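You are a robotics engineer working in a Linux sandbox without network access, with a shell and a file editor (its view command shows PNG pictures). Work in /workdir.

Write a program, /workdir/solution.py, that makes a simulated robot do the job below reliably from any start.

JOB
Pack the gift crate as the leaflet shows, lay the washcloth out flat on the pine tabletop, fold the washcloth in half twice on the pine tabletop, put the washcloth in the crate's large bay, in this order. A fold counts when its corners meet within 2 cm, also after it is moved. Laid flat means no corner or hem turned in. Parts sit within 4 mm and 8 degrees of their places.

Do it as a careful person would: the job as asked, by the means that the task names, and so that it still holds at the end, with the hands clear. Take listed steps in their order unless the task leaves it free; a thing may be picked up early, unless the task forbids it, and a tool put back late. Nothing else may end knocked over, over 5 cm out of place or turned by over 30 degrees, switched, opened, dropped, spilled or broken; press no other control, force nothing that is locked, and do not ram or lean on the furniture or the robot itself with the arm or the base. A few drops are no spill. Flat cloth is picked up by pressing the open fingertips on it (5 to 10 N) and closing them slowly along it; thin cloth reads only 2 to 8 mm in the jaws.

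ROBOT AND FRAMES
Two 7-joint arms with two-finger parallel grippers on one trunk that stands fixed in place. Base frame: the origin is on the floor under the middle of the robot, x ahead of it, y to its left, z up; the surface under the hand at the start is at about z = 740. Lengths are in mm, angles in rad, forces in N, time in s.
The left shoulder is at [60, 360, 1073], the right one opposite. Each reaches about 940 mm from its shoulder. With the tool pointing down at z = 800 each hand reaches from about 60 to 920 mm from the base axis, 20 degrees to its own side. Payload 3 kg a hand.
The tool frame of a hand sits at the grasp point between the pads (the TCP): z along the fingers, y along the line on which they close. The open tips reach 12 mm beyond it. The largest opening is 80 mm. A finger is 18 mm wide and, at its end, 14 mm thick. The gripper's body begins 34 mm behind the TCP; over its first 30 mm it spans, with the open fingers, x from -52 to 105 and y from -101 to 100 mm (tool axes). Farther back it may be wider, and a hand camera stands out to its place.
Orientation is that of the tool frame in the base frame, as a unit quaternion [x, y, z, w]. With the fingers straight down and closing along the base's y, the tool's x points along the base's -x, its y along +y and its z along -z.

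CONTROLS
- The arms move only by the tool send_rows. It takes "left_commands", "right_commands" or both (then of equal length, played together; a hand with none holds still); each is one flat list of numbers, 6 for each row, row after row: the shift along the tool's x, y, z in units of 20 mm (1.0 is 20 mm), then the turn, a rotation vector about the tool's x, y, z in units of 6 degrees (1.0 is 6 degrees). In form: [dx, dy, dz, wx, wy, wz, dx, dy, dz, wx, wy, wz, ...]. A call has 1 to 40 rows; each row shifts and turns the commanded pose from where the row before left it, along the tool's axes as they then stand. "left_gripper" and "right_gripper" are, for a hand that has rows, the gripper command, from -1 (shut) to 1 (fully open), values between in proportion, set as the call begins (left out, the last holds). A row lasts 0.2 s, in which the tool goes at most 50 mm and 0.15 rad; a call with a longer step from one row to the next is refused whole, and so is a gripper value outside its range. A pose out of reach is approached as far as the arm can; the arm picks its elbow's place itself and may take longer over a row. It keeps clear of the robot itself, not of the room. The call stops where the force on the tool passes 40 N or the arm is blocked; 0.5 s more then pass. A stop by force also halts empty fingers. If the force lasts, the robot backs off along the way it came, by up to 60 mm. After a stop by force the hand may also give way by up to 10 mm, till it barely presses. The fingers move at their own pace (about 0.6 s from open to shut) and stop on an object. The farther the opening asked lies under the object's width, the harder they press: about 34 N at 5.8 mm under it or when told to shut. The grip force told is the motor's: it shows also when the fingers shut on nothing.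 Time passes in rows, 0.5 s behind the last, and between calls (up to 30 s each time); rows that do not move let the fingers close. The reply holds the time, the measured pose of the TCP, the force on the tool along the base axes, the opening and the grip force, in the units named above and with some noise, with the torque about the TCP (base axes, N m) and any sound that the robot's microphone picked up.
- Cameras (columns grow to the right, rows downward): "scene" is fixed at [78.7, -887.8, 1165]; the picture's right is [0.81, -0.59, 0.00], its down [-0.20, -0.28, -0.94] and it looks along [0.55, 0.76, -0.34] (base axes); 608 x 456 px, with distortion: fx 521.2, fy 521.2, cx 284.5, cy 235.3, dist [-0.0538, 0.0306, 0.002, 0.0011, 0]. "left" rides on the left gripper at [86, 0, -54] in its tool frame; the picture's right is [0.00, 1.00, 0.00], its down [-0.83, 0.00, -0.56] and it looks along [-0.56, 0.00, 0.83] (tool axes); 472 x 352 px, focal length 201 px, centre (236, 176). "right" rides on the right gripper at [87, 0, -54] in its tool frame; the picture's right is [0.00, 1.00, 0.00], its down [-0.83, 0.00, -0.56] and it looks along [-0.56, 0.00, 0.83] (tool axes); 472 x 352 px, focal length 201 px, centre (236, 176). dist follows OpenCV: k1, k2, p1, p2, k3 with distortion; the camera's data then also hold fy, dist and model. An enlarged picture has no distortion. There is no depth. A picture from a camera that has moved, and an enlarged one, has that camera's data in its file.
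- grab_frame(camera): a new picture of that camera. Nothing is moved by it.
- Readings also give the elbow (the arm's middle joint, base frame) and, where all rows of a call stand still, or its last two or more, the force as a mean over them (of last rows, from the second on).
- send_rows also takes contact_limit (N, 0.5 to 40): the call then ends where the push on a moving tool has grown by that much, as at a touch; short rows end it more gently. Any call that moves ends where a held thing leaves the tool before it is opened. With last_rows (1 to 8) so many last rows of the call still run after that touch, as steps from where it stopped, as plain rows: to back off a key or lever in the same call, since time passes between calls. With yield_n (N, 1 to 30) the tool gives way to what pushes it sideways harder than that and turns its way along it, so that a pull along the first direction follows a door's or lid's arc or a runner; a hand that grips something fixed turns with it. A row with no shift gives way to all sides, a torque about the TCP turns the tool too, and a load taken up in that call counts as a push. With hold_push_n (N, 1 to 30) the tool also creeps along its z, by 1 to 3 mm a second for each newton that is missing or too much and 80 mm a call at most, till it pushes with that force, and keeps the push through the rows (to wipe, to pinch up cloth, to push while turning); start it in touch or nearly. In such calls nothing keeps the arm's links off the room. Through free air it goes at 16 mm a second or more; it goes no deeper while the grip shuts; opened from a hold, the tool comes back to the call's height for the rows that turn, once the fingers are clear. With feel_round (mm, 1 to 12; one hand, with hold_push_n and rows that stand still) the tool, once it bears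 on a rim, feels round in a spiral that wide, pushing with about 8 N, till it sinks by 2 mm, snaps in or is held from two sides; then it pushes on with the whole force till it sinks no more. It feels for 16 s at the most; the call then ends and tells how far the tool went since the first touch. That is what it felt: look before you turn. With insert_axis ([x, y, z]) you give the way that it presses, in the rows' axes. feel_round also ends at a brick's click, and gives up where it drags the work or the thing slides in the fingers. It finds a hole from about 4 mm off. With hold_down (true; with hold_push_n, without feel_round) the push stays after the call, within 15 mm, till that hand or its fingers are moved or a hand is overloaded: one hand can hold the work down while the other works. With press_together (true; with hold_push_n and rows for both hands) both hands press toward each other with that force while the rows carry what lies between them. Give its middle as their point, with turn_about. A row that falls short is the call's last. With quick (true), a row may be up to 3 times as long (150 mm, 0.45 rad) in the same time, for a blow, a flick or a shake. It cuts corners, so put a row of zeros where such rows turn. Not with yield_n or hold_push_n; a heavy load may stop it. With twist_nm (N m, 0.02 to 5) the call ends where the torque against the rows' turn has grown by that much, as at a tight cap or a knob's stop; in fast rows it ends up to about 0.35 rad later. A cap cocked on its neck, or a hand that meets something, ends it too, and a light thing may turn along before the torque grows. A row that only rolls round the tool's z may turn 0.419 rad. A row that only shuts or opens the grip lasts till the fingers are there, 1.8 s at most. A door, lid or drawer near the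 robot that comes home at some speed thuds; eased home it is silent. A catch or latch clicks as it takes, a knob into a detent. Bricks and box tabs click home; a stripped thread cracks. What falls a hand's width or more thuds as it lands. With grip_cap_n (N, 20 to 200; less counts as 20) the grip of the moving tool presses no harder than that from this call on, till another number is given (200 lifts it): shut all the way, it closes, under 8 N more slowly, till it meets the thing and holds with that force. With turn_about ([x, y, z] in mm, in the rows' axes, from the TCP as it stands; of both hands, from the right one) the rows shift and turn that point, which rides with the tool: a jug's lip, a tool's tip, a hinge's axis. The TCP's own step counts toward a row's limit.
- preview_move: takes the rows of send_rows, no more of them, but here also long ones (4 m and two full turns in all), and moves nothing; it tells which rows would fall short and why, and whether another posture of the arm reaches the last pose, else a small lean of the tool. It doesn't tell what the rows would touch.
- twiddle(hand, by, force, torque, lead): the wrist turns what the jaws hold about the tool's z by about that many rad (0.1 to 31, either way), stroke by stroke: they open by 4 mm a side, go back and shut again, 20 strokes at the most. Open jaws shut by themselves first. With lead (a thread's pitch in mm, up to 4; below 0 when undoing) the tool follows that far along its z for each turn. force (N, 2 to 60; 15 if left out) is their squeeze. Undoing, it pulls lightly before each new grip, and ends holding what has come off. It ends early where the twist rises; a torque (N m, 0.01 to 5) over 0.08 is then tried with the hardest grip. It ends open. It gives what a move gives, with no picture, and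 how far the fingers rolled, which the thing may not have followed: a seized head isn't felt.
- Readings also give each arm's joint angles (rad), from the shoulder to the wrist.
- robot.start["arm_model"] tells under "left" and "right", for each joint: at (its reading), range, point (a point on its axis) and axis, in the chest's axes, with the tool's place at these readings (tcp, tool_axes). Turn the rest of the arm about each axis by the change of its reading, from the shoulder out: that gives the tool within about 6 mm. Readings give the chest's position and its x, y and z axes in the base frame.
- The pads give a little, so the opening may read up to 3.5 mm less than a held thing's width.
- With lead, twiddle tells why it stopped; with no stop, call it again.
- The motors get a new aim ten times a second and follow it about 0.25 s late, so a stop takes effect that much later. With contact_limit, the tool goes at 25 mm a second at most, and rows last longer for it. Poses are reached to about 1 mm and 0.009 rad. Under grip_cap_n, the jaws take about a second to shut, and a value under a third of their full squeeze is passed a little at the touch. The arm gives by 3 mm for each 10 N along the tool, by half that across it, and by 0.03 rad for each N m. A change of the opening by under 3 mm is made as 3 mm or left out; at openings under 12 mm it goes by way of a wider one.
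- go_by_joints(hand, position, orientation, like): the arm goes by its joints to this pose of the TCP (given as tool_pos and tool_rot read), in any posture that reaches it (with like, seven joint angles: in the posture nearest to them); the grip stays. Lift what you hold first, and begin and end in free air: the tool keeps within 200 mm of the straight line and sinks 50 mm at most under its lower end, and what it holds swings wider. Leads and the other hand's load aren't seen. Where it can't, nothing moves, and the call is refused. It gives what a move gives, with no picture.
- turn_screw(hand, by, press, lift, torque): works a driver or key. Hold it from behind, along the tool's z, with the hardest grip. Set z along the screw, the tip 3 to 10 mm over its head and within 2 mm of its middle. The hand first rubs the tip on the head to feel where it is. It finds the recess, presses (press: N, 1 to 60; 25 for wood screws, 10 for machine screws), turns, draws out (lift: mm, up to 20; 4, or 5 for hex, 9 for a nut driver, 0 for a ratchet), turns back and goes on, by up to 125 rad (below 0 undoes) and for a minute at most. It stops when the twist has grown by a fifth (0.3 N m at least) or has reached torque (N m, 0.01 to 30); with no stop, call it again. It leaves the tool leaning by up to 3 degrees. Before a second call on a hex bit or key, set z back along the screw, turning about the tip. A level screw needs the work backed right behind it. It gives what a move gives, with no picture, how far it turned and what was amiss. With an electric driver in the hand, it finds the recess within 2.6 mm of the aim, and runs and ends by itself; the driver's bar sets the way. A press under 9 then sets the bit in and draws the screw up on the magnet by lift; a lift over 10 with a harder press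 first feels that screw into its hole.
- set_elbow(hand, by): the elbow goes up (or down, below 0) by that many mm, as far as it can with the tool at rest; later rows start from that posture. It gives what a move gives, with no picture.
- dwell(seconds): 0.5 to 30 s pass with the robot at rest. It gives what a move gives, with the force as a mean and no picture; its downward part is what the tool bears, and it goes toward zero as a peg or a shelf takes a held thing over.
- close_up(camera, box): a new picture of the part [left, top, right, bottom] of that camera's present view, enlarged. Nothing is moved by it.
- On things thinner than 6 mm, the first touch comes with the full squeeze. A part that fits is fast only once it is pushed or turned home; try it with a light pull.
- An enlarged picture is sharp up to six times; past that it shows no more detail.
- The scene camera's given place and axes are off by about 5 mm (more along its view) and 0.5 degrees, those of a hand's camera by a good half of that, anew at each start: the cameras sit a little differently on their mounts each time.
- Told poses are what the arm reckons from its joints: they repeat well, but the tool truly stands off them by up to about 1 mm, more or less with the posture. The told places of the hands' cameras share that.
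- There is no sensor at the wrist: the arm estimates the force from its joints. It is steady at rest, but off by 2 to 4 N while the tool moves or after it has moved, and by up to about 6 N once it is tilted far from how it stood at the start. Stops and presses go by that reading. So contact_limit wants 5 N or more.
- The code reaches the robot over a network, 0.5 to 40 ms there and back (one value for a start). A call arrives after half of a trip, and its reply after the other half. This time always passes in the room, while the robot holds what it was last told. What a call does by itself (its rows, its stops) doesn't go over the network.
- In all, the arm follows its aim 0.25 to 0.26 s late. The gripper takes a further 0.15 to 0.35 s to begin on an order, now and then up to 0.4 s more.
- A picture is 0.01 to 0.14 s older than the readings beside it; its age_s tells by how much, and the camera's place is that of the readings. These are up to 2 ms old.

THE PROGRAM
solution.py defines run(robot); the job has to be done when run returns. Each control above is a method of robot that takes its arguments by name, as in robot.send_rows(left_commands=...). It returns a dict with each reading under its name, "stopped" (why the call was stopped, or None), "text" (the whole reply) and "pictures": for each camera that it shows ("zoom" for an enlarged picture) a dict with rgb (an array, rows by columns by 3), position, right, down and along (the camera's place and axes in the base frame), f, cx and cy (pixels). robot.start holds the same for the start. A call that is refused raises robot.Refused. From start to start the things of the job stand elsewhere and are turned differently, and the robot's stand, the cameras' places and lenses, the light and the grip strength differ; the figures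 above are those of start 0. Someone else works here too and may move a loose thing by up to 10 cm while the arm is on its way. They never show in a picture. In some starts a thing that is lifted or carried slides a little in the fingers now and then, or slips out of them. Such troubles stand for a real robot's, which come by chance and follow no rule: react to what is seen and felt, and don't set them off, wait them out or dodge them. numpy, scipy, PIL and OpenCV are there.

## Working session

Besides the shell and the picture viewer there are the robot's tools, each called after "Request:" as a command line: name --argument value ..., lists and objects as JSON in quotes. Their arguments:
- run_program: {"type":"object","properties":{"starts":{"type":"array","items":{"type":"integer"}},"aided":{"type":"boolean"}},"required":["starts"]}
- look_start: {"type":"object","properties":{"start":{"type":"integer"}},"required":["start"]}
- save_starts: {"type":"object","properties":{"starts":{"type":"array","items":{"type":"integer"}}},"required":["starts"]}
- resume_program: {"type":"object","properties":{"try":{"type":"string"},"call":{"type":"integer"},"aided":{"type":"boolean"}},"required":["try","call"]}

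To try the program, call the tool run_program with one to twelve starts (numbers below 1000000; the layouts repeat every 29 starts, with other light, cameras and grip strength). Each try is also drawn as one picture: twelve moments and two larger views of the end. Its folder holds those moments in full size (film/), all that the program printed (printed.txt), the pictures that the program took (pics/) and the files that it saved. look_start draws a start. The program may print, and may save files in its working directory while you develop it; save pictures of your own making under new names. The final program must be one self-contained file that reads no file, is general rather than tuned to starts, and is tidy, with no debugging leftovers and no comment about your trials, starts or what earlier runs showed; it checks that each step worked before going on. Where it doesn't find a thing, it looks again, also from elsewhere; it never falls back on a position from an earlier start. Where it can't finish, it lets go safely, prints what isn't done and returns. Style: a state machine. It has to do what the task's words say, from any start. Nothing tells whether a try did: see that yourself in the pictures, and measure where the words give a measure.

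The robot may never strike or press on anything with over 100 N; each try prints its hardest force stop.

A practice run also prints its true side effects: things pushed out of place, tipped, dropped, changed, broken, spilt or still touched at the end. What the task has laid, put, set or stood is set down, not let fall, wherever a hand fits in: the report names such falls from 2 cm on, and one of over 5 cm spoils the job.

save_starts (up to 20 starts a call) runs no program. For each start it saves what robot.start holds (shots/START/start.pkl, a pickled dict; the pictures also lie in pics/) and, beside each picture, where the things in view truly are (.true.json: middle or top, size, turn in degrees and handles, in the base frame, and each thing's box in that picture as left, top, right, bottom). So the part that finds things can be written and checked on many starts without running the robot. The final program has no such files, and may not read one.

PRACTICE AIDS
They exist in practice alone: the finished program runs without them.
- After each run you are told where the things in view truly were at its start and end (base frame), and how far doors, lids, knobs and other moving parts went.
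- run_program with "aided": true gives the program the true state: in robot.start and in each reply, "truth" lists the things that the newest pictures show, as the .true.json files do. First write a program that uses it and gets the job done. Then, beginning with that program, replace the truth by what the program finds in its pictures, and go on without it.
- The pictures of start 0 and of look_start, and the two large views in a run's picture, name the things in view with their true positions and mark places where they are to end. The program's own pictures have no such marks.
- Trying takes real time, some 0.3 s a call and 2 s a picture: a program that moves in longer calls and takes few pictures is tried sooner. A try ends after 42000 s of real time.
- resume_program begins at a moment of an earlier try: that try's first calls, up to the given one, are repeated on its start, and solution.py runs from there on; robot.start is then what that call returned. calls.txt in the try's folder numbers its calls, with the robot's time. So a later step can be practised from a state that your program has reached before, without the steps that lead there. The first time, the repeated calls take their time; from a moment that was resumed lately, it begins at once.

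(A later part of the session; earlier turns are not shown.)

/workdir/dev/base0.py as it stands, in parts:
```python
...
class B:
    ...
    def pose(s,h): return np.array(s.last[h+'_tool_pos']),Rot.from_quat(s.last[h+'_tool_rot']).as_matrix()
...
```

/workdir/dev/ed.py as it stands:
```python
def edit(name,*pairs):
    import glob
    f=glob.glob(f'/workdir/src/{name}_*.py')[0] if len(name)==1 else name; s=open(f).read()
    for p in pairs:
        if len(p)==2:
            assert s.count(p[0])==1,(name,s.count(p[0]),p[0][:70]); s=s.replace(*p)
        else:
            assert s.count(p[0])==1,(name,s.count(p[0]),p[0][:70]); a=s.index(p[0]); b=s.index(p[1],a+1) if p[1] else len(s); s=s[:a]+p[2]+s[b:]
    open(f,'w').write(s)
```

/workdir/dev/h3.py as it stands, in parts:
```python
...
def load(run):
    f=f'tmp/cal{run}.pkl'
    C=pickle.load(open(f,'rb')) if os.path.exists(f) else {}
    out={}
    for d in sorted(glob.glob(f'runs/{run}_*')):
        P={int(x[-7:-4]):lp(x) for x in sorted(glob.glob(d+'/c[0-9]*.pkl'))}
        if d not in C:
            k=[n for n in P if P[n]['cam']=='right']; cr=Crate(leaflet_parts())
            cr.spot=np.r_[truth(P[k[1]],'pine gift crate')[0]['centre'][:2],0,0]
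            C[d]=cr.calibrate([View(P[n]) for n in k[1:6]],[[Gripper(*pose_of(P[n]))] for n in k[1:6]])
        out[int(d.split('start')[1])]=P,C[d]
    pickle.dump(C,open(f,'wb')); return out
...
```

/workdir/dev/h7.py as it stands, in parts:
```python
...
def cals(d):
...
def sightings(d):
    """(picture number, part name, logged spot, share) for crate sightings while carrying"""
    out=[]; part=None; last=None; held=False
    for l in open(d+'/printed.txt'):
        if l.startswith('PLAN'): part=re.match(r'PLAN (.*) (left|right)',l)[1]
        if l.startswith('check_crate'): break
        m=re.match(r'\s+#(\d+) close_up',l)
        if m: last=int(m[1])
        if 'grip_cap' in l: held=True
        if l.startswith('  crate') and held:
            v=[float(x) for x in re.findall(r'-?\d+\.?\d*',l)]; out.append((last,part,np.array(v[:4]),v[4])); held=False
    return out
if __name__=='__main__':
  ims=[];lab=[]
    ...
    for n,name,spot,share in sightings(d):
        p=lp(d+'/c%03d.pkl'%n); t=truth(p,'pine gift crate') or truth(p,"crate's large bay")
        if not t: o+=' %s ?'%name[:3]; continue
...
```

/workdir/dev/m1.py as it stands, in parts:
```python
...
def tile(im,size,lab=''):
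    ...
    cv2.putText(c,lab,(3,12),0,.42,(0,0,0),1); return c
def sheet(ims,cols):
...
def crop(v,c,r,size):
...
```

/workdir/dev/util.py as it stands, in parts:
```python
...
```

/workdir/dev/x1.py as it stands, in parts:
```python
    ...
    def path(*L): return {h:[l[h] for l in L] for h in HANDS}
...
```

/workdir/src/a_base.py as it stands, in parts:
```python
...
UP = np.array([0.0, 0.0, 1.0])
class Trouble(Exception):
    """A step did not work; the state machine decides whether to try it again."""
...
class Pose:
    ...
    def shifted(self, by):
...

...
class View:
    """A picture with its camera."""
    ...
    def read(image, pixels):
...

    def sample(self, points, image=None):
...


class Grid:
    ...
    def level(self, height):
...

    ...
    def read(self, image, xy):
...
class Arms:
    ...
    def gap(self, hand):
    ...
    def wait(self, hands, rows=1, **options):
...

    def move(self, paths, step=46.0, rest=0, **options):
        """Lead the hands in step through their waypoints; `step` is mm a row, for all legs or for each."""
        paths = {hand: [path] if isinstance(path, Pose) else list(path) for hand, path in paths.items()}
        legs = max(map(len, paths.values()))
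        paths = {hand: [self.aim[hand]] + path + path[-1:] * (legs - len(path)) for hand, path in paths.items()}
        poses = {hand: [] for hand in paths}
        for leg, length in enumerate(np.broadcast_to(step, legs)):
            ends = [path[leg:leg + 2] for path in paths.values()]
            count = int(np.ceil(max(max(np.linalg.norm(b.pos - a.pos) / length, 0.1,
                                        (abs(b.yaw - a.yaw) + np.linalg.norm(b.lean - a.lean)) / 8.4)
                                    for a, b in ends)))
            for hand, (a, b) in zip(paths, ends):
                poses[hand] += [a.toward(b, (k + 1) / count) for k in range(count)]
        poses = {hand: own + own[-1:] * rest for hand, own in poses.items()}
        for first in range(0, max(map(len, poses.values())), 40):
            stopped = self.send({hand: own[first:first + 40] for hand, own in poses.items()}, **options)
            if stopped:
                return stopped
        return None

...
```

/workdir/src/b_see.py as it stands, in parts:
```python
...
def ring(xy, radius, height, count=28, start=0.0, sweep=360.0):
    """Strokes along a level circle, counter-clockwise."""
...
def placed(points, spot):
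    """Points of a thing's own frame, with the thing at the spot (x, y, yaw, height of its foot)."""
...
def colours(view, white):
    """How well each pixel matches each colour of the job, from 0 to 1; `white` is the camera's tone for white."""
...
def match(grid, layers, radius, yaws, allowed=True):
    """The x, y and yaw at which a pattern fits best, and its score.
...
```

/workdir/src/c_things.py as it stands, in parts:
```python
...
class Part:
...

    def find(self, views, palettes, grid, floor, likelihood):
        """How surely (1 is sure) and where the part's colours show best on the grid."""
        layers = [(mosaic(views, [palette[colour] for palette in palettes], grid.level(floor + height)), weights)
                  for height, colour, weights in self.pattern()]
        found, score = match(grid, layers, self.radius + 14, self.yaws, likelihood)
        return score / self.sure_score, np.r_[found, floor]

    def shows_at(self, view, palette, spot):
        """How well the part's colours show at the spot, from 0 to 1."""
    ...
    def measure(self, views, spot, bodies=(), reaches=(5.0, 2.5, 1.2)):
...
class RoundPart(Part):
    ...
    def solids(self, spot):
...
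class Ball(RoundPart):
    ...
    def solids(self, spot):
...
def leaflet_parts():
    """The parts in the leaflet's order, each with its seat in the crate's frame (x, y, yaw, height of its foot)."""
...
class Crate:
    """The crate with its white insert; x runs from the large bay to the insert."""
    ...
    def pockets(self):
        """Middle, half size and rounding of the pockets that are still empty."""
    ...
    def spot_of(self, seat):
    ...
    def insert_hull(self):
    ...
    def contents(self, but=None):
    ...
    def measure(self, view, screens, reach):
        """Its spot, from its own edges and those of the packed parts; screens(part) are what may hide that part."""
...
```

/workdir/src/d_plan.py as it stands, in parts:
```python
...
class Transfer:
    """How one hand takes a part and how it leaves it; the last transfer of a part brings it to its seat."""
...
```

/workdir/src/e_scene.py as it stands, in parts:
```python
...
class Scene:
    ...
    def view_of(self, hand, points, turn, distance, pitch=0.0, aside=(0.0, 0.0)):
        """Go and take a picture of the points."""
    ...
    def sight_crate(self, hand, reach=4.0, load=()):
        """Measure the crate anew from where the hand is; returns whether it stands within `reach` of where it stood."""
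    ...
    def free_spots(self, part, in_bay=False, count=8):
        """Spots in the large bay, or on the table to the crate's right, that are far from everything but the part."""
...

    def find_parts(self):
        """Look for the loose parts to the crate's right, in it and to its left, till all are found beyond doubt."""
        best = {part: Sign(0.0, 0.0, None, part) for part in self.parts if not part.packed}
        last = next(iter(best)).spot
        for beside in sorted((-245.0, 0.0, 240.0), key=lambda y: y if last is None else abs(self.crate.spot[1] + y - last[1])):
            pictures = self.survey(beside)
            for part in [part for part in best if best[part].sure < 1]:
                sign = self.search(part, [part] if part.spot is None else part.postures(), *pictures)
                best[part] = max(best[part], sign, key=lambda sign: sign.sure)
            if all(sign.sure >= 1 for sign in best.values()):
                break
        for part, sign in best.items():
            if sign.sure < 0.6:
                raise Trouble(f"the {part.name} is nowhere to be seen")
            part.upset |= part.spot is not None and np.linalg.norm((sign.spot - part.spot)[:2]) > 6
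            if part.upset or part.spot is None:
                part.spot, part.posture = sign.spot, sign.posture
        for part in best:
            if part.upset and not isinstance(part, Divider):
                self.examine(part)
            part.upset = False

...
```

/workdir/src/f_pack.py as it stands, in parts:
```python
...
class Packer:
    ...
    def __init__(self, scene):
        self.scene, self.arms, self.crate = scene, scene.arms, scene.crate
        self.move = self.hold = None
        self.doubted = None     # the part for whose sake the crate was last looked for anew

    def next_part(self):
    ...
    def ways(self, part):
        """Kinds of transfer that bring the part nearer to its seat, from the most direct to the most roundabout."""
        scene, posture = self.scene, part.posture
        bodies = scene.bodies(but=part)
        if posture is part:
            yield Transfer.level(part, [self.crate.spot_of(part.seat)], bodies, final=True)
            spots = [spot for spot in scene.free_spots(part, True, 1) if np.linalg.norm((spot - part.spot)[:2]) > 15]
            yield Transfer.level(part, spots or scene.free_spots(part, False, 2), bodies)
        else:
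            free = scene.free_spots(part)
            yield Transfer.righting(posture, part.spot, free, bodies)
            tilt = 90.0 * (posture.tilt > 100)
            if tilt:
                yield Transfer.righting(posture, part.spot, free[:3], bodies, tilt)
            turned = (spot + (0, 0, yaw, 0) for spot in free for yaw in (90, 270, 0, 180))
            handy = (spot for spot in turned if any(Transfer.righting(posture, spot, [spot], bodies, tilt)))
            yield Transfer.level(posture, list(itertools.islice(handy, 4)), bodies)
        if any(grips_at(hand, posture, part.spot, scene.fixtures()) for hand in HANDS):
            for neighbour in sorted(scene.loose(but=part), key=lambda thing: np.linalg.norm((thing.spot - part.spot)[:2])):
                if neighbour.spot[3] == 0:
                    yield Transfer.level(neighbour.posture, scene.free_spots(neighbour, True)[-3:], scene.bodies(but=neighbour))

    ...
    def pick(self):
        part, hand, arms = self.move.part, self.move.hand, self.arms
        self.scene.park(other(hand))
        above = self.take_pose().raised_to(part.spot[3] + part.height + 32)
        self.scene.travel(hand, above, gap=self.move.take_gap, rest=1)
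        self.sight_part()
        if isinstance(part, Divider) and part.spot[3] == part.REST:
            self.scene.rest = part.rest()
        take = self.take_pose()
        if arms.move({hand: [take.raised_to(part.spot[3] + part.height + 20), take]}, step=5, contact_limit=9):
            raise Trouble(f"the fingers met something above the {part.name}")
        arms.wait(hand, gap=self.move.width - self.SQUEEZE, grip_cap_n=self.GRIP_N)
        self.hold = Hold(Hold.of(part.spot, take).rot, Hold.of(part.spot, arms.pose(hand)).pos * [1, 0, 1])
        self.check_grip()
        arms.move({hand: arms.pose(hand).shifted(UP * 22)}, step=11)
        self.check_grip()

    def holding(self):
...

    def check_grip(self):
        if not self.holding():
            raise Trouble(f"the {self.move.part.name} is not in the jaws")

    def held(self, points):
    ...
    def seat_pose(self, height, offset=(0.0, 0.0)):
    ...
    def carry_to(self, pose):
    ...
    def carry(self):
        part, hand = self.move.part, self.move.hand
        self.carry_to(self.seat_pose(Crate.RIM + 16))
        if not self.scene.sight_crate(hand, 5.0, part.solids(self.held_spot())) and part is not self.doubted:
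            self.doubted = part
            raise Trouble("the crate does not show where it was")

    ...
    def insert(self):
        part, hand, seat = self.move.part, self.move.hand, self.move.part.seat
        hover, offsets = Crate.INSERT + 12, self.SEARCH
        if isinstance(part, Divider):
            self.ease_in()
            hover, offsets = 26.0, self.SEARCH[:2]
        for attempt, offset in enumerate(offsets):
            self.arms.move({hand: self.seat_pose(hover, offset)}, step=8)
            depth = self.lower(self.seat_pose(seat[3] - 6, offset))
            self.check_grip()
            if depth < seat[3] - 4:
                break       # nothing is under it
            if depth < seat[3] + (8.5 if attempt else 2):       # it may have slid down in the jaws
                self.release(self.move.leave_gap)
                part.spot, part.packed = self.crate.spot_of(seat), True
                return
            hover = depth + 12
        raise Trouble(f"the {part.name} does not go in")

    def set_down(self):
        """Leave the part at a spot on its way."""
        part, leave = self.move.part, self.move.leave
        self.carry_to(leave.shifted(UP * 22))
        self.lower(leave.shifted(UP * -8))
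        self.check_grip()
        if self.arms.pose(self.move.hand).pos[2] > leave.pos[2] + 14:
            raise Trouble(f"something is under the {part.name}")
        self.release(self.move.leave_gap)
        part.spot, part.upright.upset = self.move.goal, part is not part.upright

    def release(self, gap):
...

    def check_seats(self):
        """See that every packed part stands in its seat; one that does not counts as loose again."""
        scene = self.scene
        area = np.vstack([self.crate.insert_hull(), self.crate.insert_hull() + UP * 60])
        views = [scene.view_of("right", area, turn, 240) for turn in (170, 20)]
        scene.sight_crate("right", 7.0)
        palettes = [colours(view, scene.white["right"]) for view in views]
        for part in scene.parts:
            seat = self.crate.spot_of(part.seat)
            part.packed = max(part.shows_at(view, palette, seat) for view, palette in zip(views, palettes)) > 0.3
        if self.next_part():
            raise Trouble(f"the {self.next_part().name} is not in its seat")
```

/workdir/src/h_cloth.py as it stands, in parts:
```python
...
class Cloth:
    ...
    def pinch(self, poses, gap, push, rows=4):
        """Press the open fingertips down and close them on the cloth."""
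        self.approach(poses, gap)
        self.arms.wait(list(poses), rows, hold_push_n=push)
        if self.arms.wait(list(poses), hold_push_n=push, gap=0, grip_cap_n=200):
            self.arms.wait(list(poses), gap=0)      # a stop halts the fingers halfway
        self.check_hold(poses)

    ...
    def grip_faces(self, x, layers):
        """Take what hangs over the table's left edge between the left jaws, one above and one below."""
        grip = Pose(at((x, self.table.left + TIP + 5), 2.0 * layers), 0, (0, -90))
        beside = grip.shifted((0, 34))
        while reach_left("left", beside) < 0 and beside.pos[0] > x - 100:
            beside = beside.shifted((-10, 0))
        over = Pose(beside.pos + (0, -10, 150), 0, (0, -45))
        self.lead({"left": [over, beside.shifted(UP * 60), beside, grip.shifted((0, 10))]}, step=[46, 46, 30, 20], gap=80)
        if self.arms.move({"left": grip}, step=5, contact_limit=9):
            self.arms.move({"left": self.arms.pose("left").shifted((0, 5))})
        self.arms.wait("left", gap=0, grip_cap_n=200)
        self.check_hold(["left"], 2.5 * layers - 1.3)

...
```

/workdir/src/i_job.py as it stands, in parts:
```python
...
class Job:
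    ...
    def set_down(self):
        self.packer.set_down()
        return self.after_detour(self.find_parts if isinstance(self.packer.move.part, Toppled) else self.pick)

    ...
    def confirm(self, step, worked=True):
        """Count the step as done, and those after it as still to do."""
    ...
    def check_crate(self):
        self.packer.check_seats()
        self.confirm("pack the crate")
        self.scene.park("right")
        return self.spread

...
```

```bash
cd /workdir; cat dev/h7.py; cat > dev/n2.py <<'E'
# seat check offline: per-colour showing and outline share at each seat in the check views
import sys,re; sys.path.insert(0,'dev')
from h7 import *
from m1 import tile,sheet,crop
def checks(run):
    for d in sorted(glob.glob(f'runs/{run}_*')):
        L=open(d+'/printed.txt').read().split('\n')
        for i,l in enumerate(L):
            if l.startswith('  shows divider') and L[i+1].startswith('  shows divider'):
                ns=[int(m[1]) for k in L[max(0,i-14):i] if (m:=re.match(r'  #(\d+) close_up',k))][-3:-1]
                c=re.findall(r'-?\d+\.?\d*',L[i-1])
                yield d,ns,np.r_[np.float64(c[:3]),0]
if __name__=='__main__':
  ims=[]
  for run in sys.argv[1:]:
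    for d,ns,spot in checks(run):
        mount,white=cals(d)['right'][:2]; V=[View(lp(d+'/c%03d.pkl'%n),mount) for n in ns]; PA=[colours(v,white) for v in V]
        parts=leaflet_parts(); cr=Crate(parts); cr.spot=spot; o=d[5:].replace('start','')
        for p in parts: p.packed=True
        for p in parts[1:4]:
            s=cr.spot_of(p.seat); o+=' | '+p.name[-4:]
            for v,pa in zip(V,PA):
                cs=sorted({c for c,_ in p.swatches})
                o+=' '+'/'.join('%d'%(100*np.mean([v.sample(placed(ring(q[:2],3.0,q[2],6),s),pa[c]) for k,q in p.swatches if k==c])) for c in cs)
            f,sh=p.measure(V,s,cr.contents(p)+cr.solids(),(3.0,2.0,1.2)); o+=' d%.1f s%.2f'%(np.linalg.norm((f-s)[:2]),sh)
        print(o)
        if d[-3:] in('241','250'): ims+=[tile(crop(v,placed(np.array([110,20,60.]),spot),90,330),330,d[5:]) for v in V]
  sheet(ims,4)
E
python3 dev/n2.py 029 030
```

```text
import sys,re; sys.path.insert(0,'dev')
from h3 import *
def cals(d):
    f=d+'/cal.pk'
    if not os.path.exists(f):
        out={}
        P={int(x[-7:-4]):lp(x) for x in sorted(glob.glob(d+'/c[0-9]*.pkl'))[:20]}
        t=[t for p in P.values() for t in truth(p,'pine gift crate')][0]
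        for h in HANDS:
            k=[n for n in P if P[n]['cam']==h][1:6]; cr=Crate(leaflet_parts()); cr.spot=np.r_[t['centre'][:2],0,0]
            vs=[View(P[n]) for n in k]; spot,mount,_=cr.calibrate(vs,[[Gripper(*pose_of(P[n],h))] for n in k])
            seam=placed(strokes([(98,-85,35),(98,85,35)]),spot)
            out[h]=mount,np.median([v.sample(seam,tones(v)).reshape(-1,3) for v in vs],(0,1))*[0,1,1]+[0,-.05,.1]
        pickle.dump(out,open(f,'wb'))
    return pickle.load(open(f,'rb'))
def sightings(d):
    """(picture number, part name, logged spot, share) for crate sightings while carrying"""
    out=[]; part=None; last=None; held=False
    for l in open(d+'/printed.txt'):
        if l.startswith('PLAN'): part=re.match(r'PLAN (.*) (left|right)',l)[1]
        if l.startswith('check_crate'): break
        m=re.match(r'\s+#(\d+) close_up',l)
        if m: last=int(m[1])
        if 'grip_cap' in l: held=True
        if l.startswith('  crate') and held:
            v=[float(x) for x in re.findall(r'-?\d+\.?\d*',l)]; out.append((last,part,np.array(v[:4]),v[4])); held=False
    return out
if __name__=='__main__':
  ims=[];lab=[]
  for d in sorted(glob.glob('runs/019_*')):
    s=d.split('start')[1]; C=cals(d); o=s
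    for n,name,spot,share in sightings(d):
        p=lp(d+'/c%03d.pkl'%n); t=truth(p,'pine gift crate') or truth(p,"crate's large bay")
        if not t: o+=' %s ?'%name[:3]; continue
        t=t[0]; c=np.array(t.get('centre') or t.get('top'))[:2]+((64.5,0) if 'bay' in t['name'] else 0)
        e=spot[:2]-c; o+=' %s %.1f,%.1f,%.1f %.2f|'%(name[:3],*e,spot[2],share)
        if (abs(e).max()>3 or share<0.5) and len(ims)<8 and lab.count(s)<2:
            v=View(p,C[p['cam']][0]); im=np.uint8(np.clip(v.rgb[...,::-1]*(230/np.percentile(v.rgb,99)),0,255))
            ims.append(im); lab.append(s)
    print(o)
  cv2.imwrite('tmp/a.png',mont(ims,4,0.9,lab))
029_239 | soap 100 100 d0.7 s0.81 | balm 0/100 8/100 d0.7 s0.60 | ttle 25/100 46/99 d0.1 s0.53
029_240 | soap 100 100 d0.6 s0.74 | balm 0/100 35/100 d1.2 s0.48 | ttle 24/100 42/100 d0.9 s0.42
029_241 | soap 100 100 d0.5 s0.84 | balm 38/0 88/47 d1.2 s0.18 | ttle 22/100 43/99 d0.5 s0.52
029_242 | soap 100 100 d0.5 s0.83 | balm 0/100 23/100 d0.9 s0.77 | ttle 24/100 46/100 d0.9 s0.63
029_244 | soap 100 100 d0.8 s0.78 | balm 0/100 6/100 d1.5 s0.61 | ttle 21/100 41/100 d0.9 s0.39
029_245 | soap 100 100 d2.0 s0.69 | balm 0/100 26/100 d0.7 s0.63 | ttle 20/100 48/100 d1.4 s0.61
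029_247 | soap 100 100 d0.4 s0.81 | balm 0/100 73/100 d1.5 s0.83 | ttle 35/100 45/100 d0.5 s0.58
030_250 | soap 100 100 d1.4 s0.74 | balm 0/100 8/100 d0.7 s0.76 | ttle 25/100 43/100 d1.0 s0.65
030_251 | soap 100 100 d0.9 s0.55 | balm 0/100 1/100 d1.0 s0.50 | ttle 24/100 46/100 d0.4 s0.48
030_252 | soap 100 100 d0.5 s0.79 | balm 0/99 49/100 d1.1 s0.80 | ttle 32/100 45/99 d0.1 s0.64
030_253 | soap 100 100 d0.4 s0.65 | balm 0/100 26/100 d0.6 s0.63 | ttle 28/100 44/100 d0.2 s0.56
030_254 | soap 100 100 d0.5 s0.79 | balm 0/100 9/100 d0.8 s0.75 | ttle 35/100 46/100 d0.5 s0.61
030_256 | soap 100 100 d1.6 s0.80 | balm 0/100 30/100 d0.8 s0.85 | ttle 27/100 50/99 d1.2 s0.68
030_257 | soap 100 100 d0.4 s0.82 | balm 0/100 68/100 d1.2 s0.84 | ttle 27/100 47/100 d1.5 s0.60
030_258 | soap 100 100 d0.4 s0.88 | balm 0/100 37/100 d1.1 s0.66 | ttle 26/100 42/100 d0.2 s0.56
030_259 | soap 100 100 d1.0 s0.87 | balm 0/100 5/100 d0.9 s0.65 | ttle 29/100 45/100 d0.6 s0.63
030_260 | soap 100 100 d0.2 s0.81 | balm 0/100 43/100 d0.5 s0.74 | ttle 27/100 42/99 d0.6 s0.55
030_261 | soap 100 100 d2.4 s0.76 | balm 0/100 6/100 d0.4 s0.80 | ttle 25/100 46/100 d1.0 s0.65
```

View /workdir/tmp/a.png

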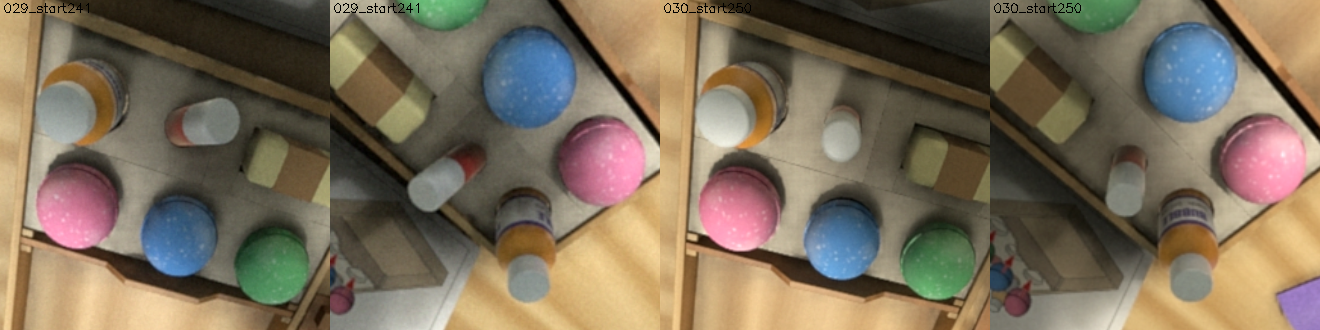

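```bash
cd /workdir; cat > dev/n3.py <<'E'
import sys,re; sys.path.insert(0,'dev')
from n2 import *
R=[];E=[]
for run in sys.argv[1:]:
    for d,ns,spot in checks(run):
        mount,white=cals(d)['right'][:2]; V=[View(lp(d+'/c%03d.pkl'%n),mount) for n in ns]
        parts=leaflet_parts(); cr=Crate(parts); cr.spot=spot
        for p in parts: p.packed=True
        R.append([p.measure(V,cr.spot_of(p.seat),cr.contents(p)+cr.solids(),(3.0,2.0,1.2))[1] for p in parts])
        P=[p for p in map(lp,sorted(glob.glob(d+'/c[0-9]*.pkl'))[:8]) if p['cam']=='right']
        l=[l for l in open(d+'/printed.txt') if l.startswith('CAL')][0]; cr.spot=np.r_[np.float64(re.findall(r'-?\d+\.?\d*',l)[:3]),0]
        V=[View(P[k],mount) for k in (2,4)]
        E.append([p.measure(V,cr.spot_of(p.seat),cr.contents(p)+cr.solids(),(3.0,2.0,1.2))[1] for p in parts])
print([p.name for p in parts],len(R)); print(np.sort(R,0)[:4]); print('empty'); print(np.sort(E,0)[-3:])
E
python3 dev/n3.py 024 026 029 030
```

```text
['divider', 'soap', 'lip balm', 'bottle', 'blue ball', 'green ball', 'pink ball'] 38
[[0.4  0.55 0.18 0.39 0.51 0.56 0.44]
 [0.4  0.65 0.48 0.42 0.54 0.58 0.51]
 [0.42 0.68 0.5  0.44 0.58 0.65 0.53]
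 [0.43 0.69 0.56 0.48 0.6  0.68 0.54]]
empty
[[0.23 0.35 0.25 0.33 0.26 0.28 0.22]
 [0.28 0.36 0.27 0.35 0.26 0.28 0.24]
 [0.3  0.39 0.27 0.36 0.28 0.29 0.24]]
```

```bash
cd /workdir; cp -r src tmp/src_030; python3 - <<'E'
import sys; sys.path.insert(0,'dev')
from ed import edit
edit('a',("    def move(self, paths,",'''    def shut(self, hands, gap, force, **options):
        """Close the jaws; a stop by force halts the fingers halfway, so they are then told again."""
        if self.wait(hands, gap=gap, grip_cap_n=force, **options):
            self.wait(hands, gap=gap)

    def move(self, paths,'''))
edit('h',
("""        if self.arms.wait(list(poses), hold_push_n=push, gap=0, grip_cap_n=200):
            self.arms.wait(list(poses), gap=0)      # a stop halts the fingers halfway
""","""        self.arms.shut(list(poses), 0, 200, hold_push_n=push)
"""),
("""self.arms.wait("left", gap=0, grip_cap_n=200)""","""self.arms.shut("left", 0, 200)"""))
edit('f',
("""        self.move = self.hold = None
""","""        self.move = self.hold = None
        self.first_gap = 0.0    # of the jaws, as they took the part
"""),
("""            yield Transfer.level(part, [self.crate.spot_of(part.seat)], bodies, final=True)
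            spots = [spot for spot in scene.free_spots(part, True, 1) if np.linalg.norm((spot - part.spot)[:2]) > 15]
            yield Transfer.level(part, spots or scene.free_spots(part, False, 2), bodies)
""","""            spots = [spot for spot in scene.free_spots(part, True, 1) if np.linalg.norm((spot - part.spot)[:2]) > 15]
            direct = Transfer.level(part, [self.crate.spot_of(part.seat)], bodies, final=True)
            aside = Transfer.level(part, spots or scene.free_spots(part, False, 2), bodies)
            yield from (aside, direct) if part.may_lean(part.spot) else (direct, aside)
"""),
("""        arms.wait(hand, gap=self.move.width - self.SQUEEZE, grip_cap_n=self.GRIP_N)
""","""        arms.shut(hand, self.move.width - self.SQUEEZE, self.GRIP_N)
        self.first_gap = arms.gap(hand)
"""),
("""        arms.move({hand: arms.pose(hand).shifted(UP * 22)}, step=11)
        self.check_grip()
""","""        arms.move({hand: arms.pose(hand).shifted(UP * 22)}, step=11)
        self.check_grip(1.2)
"""),
("""    def check_grip(self):
        if not self.holding():
            raise Trouble(f"the {self.move.part.name} is not in the jaws")
""","""    def check_grip(self, give=np.inf):
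        """Jaws that have closed by more than `give` since they took the part have it by their tips only."""
        if not self.holding() or self.first_gap - self.arms.gap(self.move.hand) > give:
            raise Trouble(f"the {self.move.part.name} is not firmly in the jaws")
"""),
("""        self.carry_to(self.seat_pose(Crate.RIM + 16))
""","""        self.carry_to(self.seat_pose(Crate.RIM + 16))
        self.check_grip(1.4)
"""),
("""            if depth < seat[3] - 4:
                break       # nothing is under it
""","""            if not seat[3] - 4 < depth < Crate.INSERT + 11:
                break       # nothing is under it, or something else than the insert
"""),
("""        part.spot, part.upright.upset = self.move.goal, part is not part.upright
""","""        part.spot, part.upright.upset = self.move.goal, part is not part.upright or part.may_lean(self.move.start)
"""),
("    def check_seats(self):",None,'''    def review_seats(self):
        """See that the packed parts stand in their pockets; one that does not counts as loose again."""
        scene, crate = self.scene, self.crate
        area = np.vstack([crate.insert_hull(), crate.insert_hull() + UP * 60])
        views = [scene.view_of("right", area, turn, 240) for turn in (170, 20)]
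        scene.sight_crate("right", 7.0)
        palettes = [colours(view, scene.white["right"]) for view in views]
        for part in [part for part in scene.parts if part.packed and type(part) in Crate.POCKETS]:
            seat = crate.spot_of(part.seat)
            _, share = part.measure(views, seat, crate.contents(but=part) + crate.solids(), (3.0, 2.0, 1.2))
            if share < 0.3 or max(part.shows_at(view, palette, seat) for view, palette in zip(views, palettes)) < 0.4:
                part.packed, part.upset = False, True
'''))
edit('c',("""    def find(self, views, palettes, grid, floor, likelihood):""","""    def may_lean(self, spot):
        \"\"\"Whether it could lean unseen at this spot, as a tall thing does that has landed among the pockets.\"\"\"
        return spot[3] > Crate.FLOOR and not isinstance(self, (Ball, Divider))

    def find(self, views, palettes, grid, floor, likelihood):"""))
edit('i',
("""    def find_parts(self):
""","""    def find_parts(self):
        if self.troubles[self.insert] > 1:      # a packed part may be in the way
            self.packer.review_seats()
"""),
("self.find_parts if isinstance(self.packer.move.part, Toppled) else self.pick","self.find_parts if self.packer.move.part.upright.upset else self.pick"),
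("""        self.packer.check_seats()
        self.confirm("pack the crate")
""","""        self.packer.review_seats()
        self.confirm("pack the crate", not self.packer.next_part())
"""))
E
grep -n check_seats dev/*.py | head; cat dev/dry.py | head -60
```

```text
# dry run with a kinematic stand-in and mocked perception
import sys; sys.path.insert(0,'dev')
from util import *
from tr import truth
import time
exec(src())
NAME={'divider':'crate divider','soap':'guest soap','lip balm':'lip balm','bottle':'bubble bath bottle'}
class R:
    class Refused(Exception): pass
    def __init__(s,n): s.start=pickle.load(open(f'shots/{n}/start.pkl','rb')); s.now=dict(s.start); s.poly=None; s.t=0; s.low=set()
    def send_rows(s,**k):
        n=dict(s.now)
        for h in HANDS:
            if h+'_commands' in k:
                q=J.arms.pose(h); p=q.pos; r=Rotation.from_matrix(q.rot); rows=np.reshape(k[h+'_commands'],(-1,6))
                for row in rows:
                    p=p+r.apply(row[:3]*20); r=r*Rotation.from_rotvec(np.radians(row[3:]*6)); q=Pose.from_matrix(p,r.as_matrix(),q.yaw)
                if reach_left(h,q)<-8: s.low.add('%s%s l%s %d'%(h[0],np.int32(p),np.int32(q.lean),reach_left(h,q)))
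                n[h+'_tool_pos']=p.tolist(); n[h+'_tool_rot']=r.as_quat().tolist(); n[h+'_joint angles']=[0,0,.45,0,0,0]+[np.radians(q.yaw-bearing(p-SHOULDER[h]))*(1 if h=='left' else -1)]
                g=k.get(h+'_gripper')
                if g is not None: n[h+'_finger_gap']=(g+1)*40 if 'grip_cap_n' not in k else (J.packer.move.width if J.packer.next_part() else 10)
        s.t+=len(rows)*.2+.5; n['stopped']=None; n['text']=''; s.now=n; return n
    def grab_frame(s,camera,box=None):
        v=J.arms.camera_at(camera,J.arms.pose(camera)); im=np.full((352,472,3),(200,160,100),np.uint8); c=v.centre+.5; f=v.f
        if box: z=min(472/(box[2]-box[0]),352/(box[3]-box[1])); f*=z; c=(c-np.add(box[:2],box[2:])/2)*z+[236,176]
        p=dict(rgb=im,f=f,cx=c[0],cy=c[1],position=v.told_pos,**dict(zip(('right','down','along'),v.told_axes.T)))
        if s.poly is not None: cv2.fillPoly(im,[np.int32(np.clip(View(p).pixels([at(q,3) for q in s.poly]),-1e4,1e4)*16)],(130,100,170),cv2.LINE_AA,4)
        return {'pictures':{camera:p,'zoom':p}}
    close_up=grab_frame
def after(cls,name,fn):
    f=getattr(cls,name)
    def g(s,*a,**k): r=f(s,*a,**k); fn(s,*a,**k); return r
    setattr(cls,name,g)
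def setp(c,h): rb.poly=rectangle(c,h,0)[:,:2]
midp=lambda s:(s.arms.pose('left').pos+s.arms.pose('right').pos)[:2]/2
f0=Folder.release
def rel(s,*a):
    flat=J.steps_done<2; setp(midp(s)-[125 if flat else 65,0],(148 if flat else 74,148)); f0(s,*a)
Folder.release=rel
def sl(s,a,b,yaw=0,turn=0,gap=80,height=0,**k):
    if gap<10 and len(rb.poly)>4: rb.poly[0]=np.array(b)+26*heading(-115); rb.poly=rb.poly[[0,3,4]]
    else: rb.poly=(rb.poly-a)@about_z(turn)[:2,:2].T+b
after(Cloth,'slide',sl)
after(Folder,'fold_twice',lambda s,*a:setp(rb.poly.mean(0)-[0,74],(74,74)))
after(Folder,'stow',lambda s,*a:setp(c-[64.5,0],(74,74)))
Crate.find=lambda s,*a:np.r_[c,0,0]; Crate.measure=lambda s,*a:(np.r_[c,0,0],1); Crate.calibrate=lambda s,*a:(np.r_[c,0,0],np.zeros(6),1)
Part.find=lambda s,*a,**k:(1.2,SP[s.name]); Part.measure=lambda s,v,spot,*a:(spot,1); Part.shows_at=lambda *a:1; Divider.end_offset=lambda *a:np.zeros(2)
_l=Packer.lower; Packer.lower=lambda s,p:_l(s,p.shifted(UP*6))
def fb(s,v): s.table=Table(c[0]-208,c[1]-365,c[1]+495); s.leaflet=Leaflet(c[0]+180,c[1]+85)
Scene.find_bounds=fb; after(Scene,'calibrate',lambda s,h:s.white.__setitem__(h,np.zeros(3)))
_e=Scene.sight_left_edge
def se(s): _e(s); fb(s,0)
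Scene.sight_left_edge=se
for n in map(int,sys.argv[1:]):
    T=truth(n); g=lambda n:[t for t in T if t['name']==n]; c=np.array(g("crate's large bay")[0]['top'][:2])+[64.5,0]; balls=g('gift ball'); SP={}
    for p in leaflet_parts():
        t=g(NAME[p.name])[0] if p.name in NAME else balls.pop(); SP[p.name]=np.r_[t['centre'][:2],t['yaw'],t['foot_top_z'][0]-740]
    rb=R(n); o=np.array(g('washcloth')[0]['own_corners'])[:,:2]; rb.poly=np.array([o[2],o[2]+[55,55],o[3]-[15,70],o[3],o[0]-[60,-20],o[1]])
    J=Job(rb); t0=time.process_time(); print(n,c+[92,65],end=' '); J.run(); print('   t%.0f cpu%.0f'%(rb.t,time.process_time()-t0),' | '.join(rb.low))  File "<stdin>", line 40
    ""","""    def check_grip(self, give=np.inf):
        ^^^^^^^^^^^^^^^^^^^^^^^^^^^^^^^^^^^^^^^^^
SyntaxError: invalid syntax. Perhaps you forgot a comma?
```

```bash
cd /workdir; cat > tmp/e1.py <<'E'
import sys; sys.path.insert(0,'dev')
from ed import edit
edit('a',("    def move(self, paths,",'''    def shut(self, hands, gap, force, **options):
        """Close the jaws; a stop by force halts the fingers halfway, so they are then told again."""
        if self.wait(hands, gap=gap, grip_cap_n=force, **options):
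            self.wait(hands, gap=gap)

    def move(self, paths,'''))
edit('h',
('''        if self.arms.wait(list(poses), hold_push_n=push, gap=0, grip_cap_n=200):
            self.arms.wait(list(poses), gap=0)      # a stop halts the fingers halfway
''','''        self.arms.shut(list(poses), 0, 200, hold_push_n=push)
'''),
('self.arms.wait("left", gap=0, grip_cap_n=200)','self.arms.shut("left", 0, 200)'))
edit('f',
('''        self.move = self.hold = None
''','''        self.move = self.hold = None
        self.first_gap = 0.0    # of the jaws, as they took the part
'''),
('''            yield Transfer.level(part, [self.crate.spot_of(part.seat)], bodies, final=True)
            spots = [spot for spot in scene.free_spots(part, True, 1) if np.linalg.norm((spot - part.spot)[:2]) > 15]
            yield Transfer.level(part, spots or scene.free_spots(part, False, 2), bodies)
''','''            spots = [spot for spot in scene.free_spots(part, True, 1) if np.linalg.norm((spot - part.spot)[:2]) > 15]
            direct = Transfer.level(part, [self.crate.spot_of(part.seat)], bodies, final=True)
            aside = Transfer.level(part, spots or scene.free_spots(part, False, 2), bodies)
            yield from (aside, direct) if part.may_lean(part.spot) else (direct, aside)
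'''),
('''        arms.wait(hand, gap=self.move.width - self.SQUEEZE, grip_cap_n=self.GRIP_N)
''','''        arms.shut(hand, self.move.width - self.SQUEEZE, self.GRIP_N)
        self.first_gap = arms.gap(hand)
'''),
('''        arms.move({hand: arms.pose(hand).shifted(UP * 22)}, step=11)
        self.check_grip()
''','''        arms.move({hand: arms.pose(hand).shifted(UP * 22)}, step=11)
        self.check_grip(1.2)
'''),
('''    def check_grip(self):
        if not self.holding():
            raise Trouble(f"the {self.move.part.name} is not in the jaws")
''','''    def check_grip(self, give=np.inf):
        """Jaws that have closed by more than `give` since they took the part have it by their tips only."""
        if not self.holding() or self.first_gap - self.arms.gap(self.move.hand) > give:
            raise Trouble(f"the {self.move.part.name} is not firmly in the jaws")
'''),
('''        self.carry_to(self.seat_pose(Crate.RIM + 16))
''','''        self.carry_to(self.seat_pose(Crate.RIM + 16))
        self.check_grip(1.4)
'''),
('''            if depth < seat[3] - 4:
                break       # nothing is under it
''','''            if not seat[3] - 4 < depth < Crate.INSERT + 11:
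                break       # nothing is under it, or something other than the insert
'''),
('''part.upright.upset = self.move.goal, part is not part.upright
''','''part.upright.upset = self.move.goal, part is not part.upright or part.may_lean(self.move.start)
'''),
("    def check_seats(self):",None,'''    def review_seats(self):
        """See that the packed parts stand in their pockets; one that does not counts as loose again."""
        scene, crate = self.scene, self.crate
        area = np.vstack([crate.insert_hull(), crate.insert_hull() + UP * 60])
        views = [scene.view_of("right", area, turn, 240) for turn in (170, 20)]
        scene.sight_crate("right", 7.0)
        palettes = [colours(view, scene.white["right"]) for view in views]
        for part in [part for part in scene.parts if part.packed and type(part) in Crate.POCKETS]:
            seat = crate.spot_of(part.seat)
            _, share = part.measure(views, seat, crate.contents(but=part) + crate.solids(), (3.0, 2.0, 1.2))
            if share < 0.3 or max(part.shows_at(view, palette, seat) for view, palette in zip(views, palettes)) < 0.4:
                part.packed, part.upset = False, True
'''))
edit('c',('''    def find(self, views, palettes, grid, floor, likelihood):''','''    def may_lean(self, spot):
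        """Whether it could lean unseen at this spot, as a tall thing does that has landed among the pockets."""
        return spot[3] > Crate.FLOOR and not isinstance(self, (Ball, Divider))

    def find(self, views, palettes, grid, floor, likelihood):'''))
edit('i',
('''    def find_parts(self):
''','''    def find_parts(self):
        if self.troubles[self.insert] > 1:      # a packed part may be in the way
            self.packer.review_seats()
'''),
("self.find_parts if isinstance(self.packer.move.part, Toppled) else self.pick","self.find_parts if self.packer.move.part.upright.upset else self.pick"),
('''        self.packer.check_seats()
        self.confirm("pack the crate")
''','''        self.packer.review_seats()
        self.confirm("pack the crate", not self.packer.next_part())
'''))
E
python3 tmp/e1.py; diff -r src tmp/src_030 | grep -c '^<'; timeout 500 python3 dev/dry.py 0 15 2>&1 | tail -12 | cut -c1-250; for d in runs/0{24,26,29,30}_*; do grep -A3 -m1 -B0 '^  shows divider 1.0' $d/printed.txt >/dev/null; grep 'shows lip balm' $d/printed.txt | tail -2 | awk '{m=($4>m)?$4:m} END{printf "%s ",m}'; done
```

```text
40
0 [648.5 -10. ] The job is done.
   t358 cpu14 l[477 -32 796] l[  0 -44] -26 | l[400 104 760] l[0 0] -9
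15 [797.5 140. ] The job is done.
   t439 cpu21 
 0.53 0.57 0.6 0.56 0.57  0.6 0.54 0.57 0.54 0.57 0.5 1.0 0.54 0.57 0.61 0.61 0.56 1.0 0.6 0.86 0.57 0.63 0.54 0.68 0.68 0.62 0.54 0.64 0.67 0.87 0.54 0.51 0.75 0.63 0.54 0.99 0.65 0.85 0.68 0.53 0.72 0.53 
```

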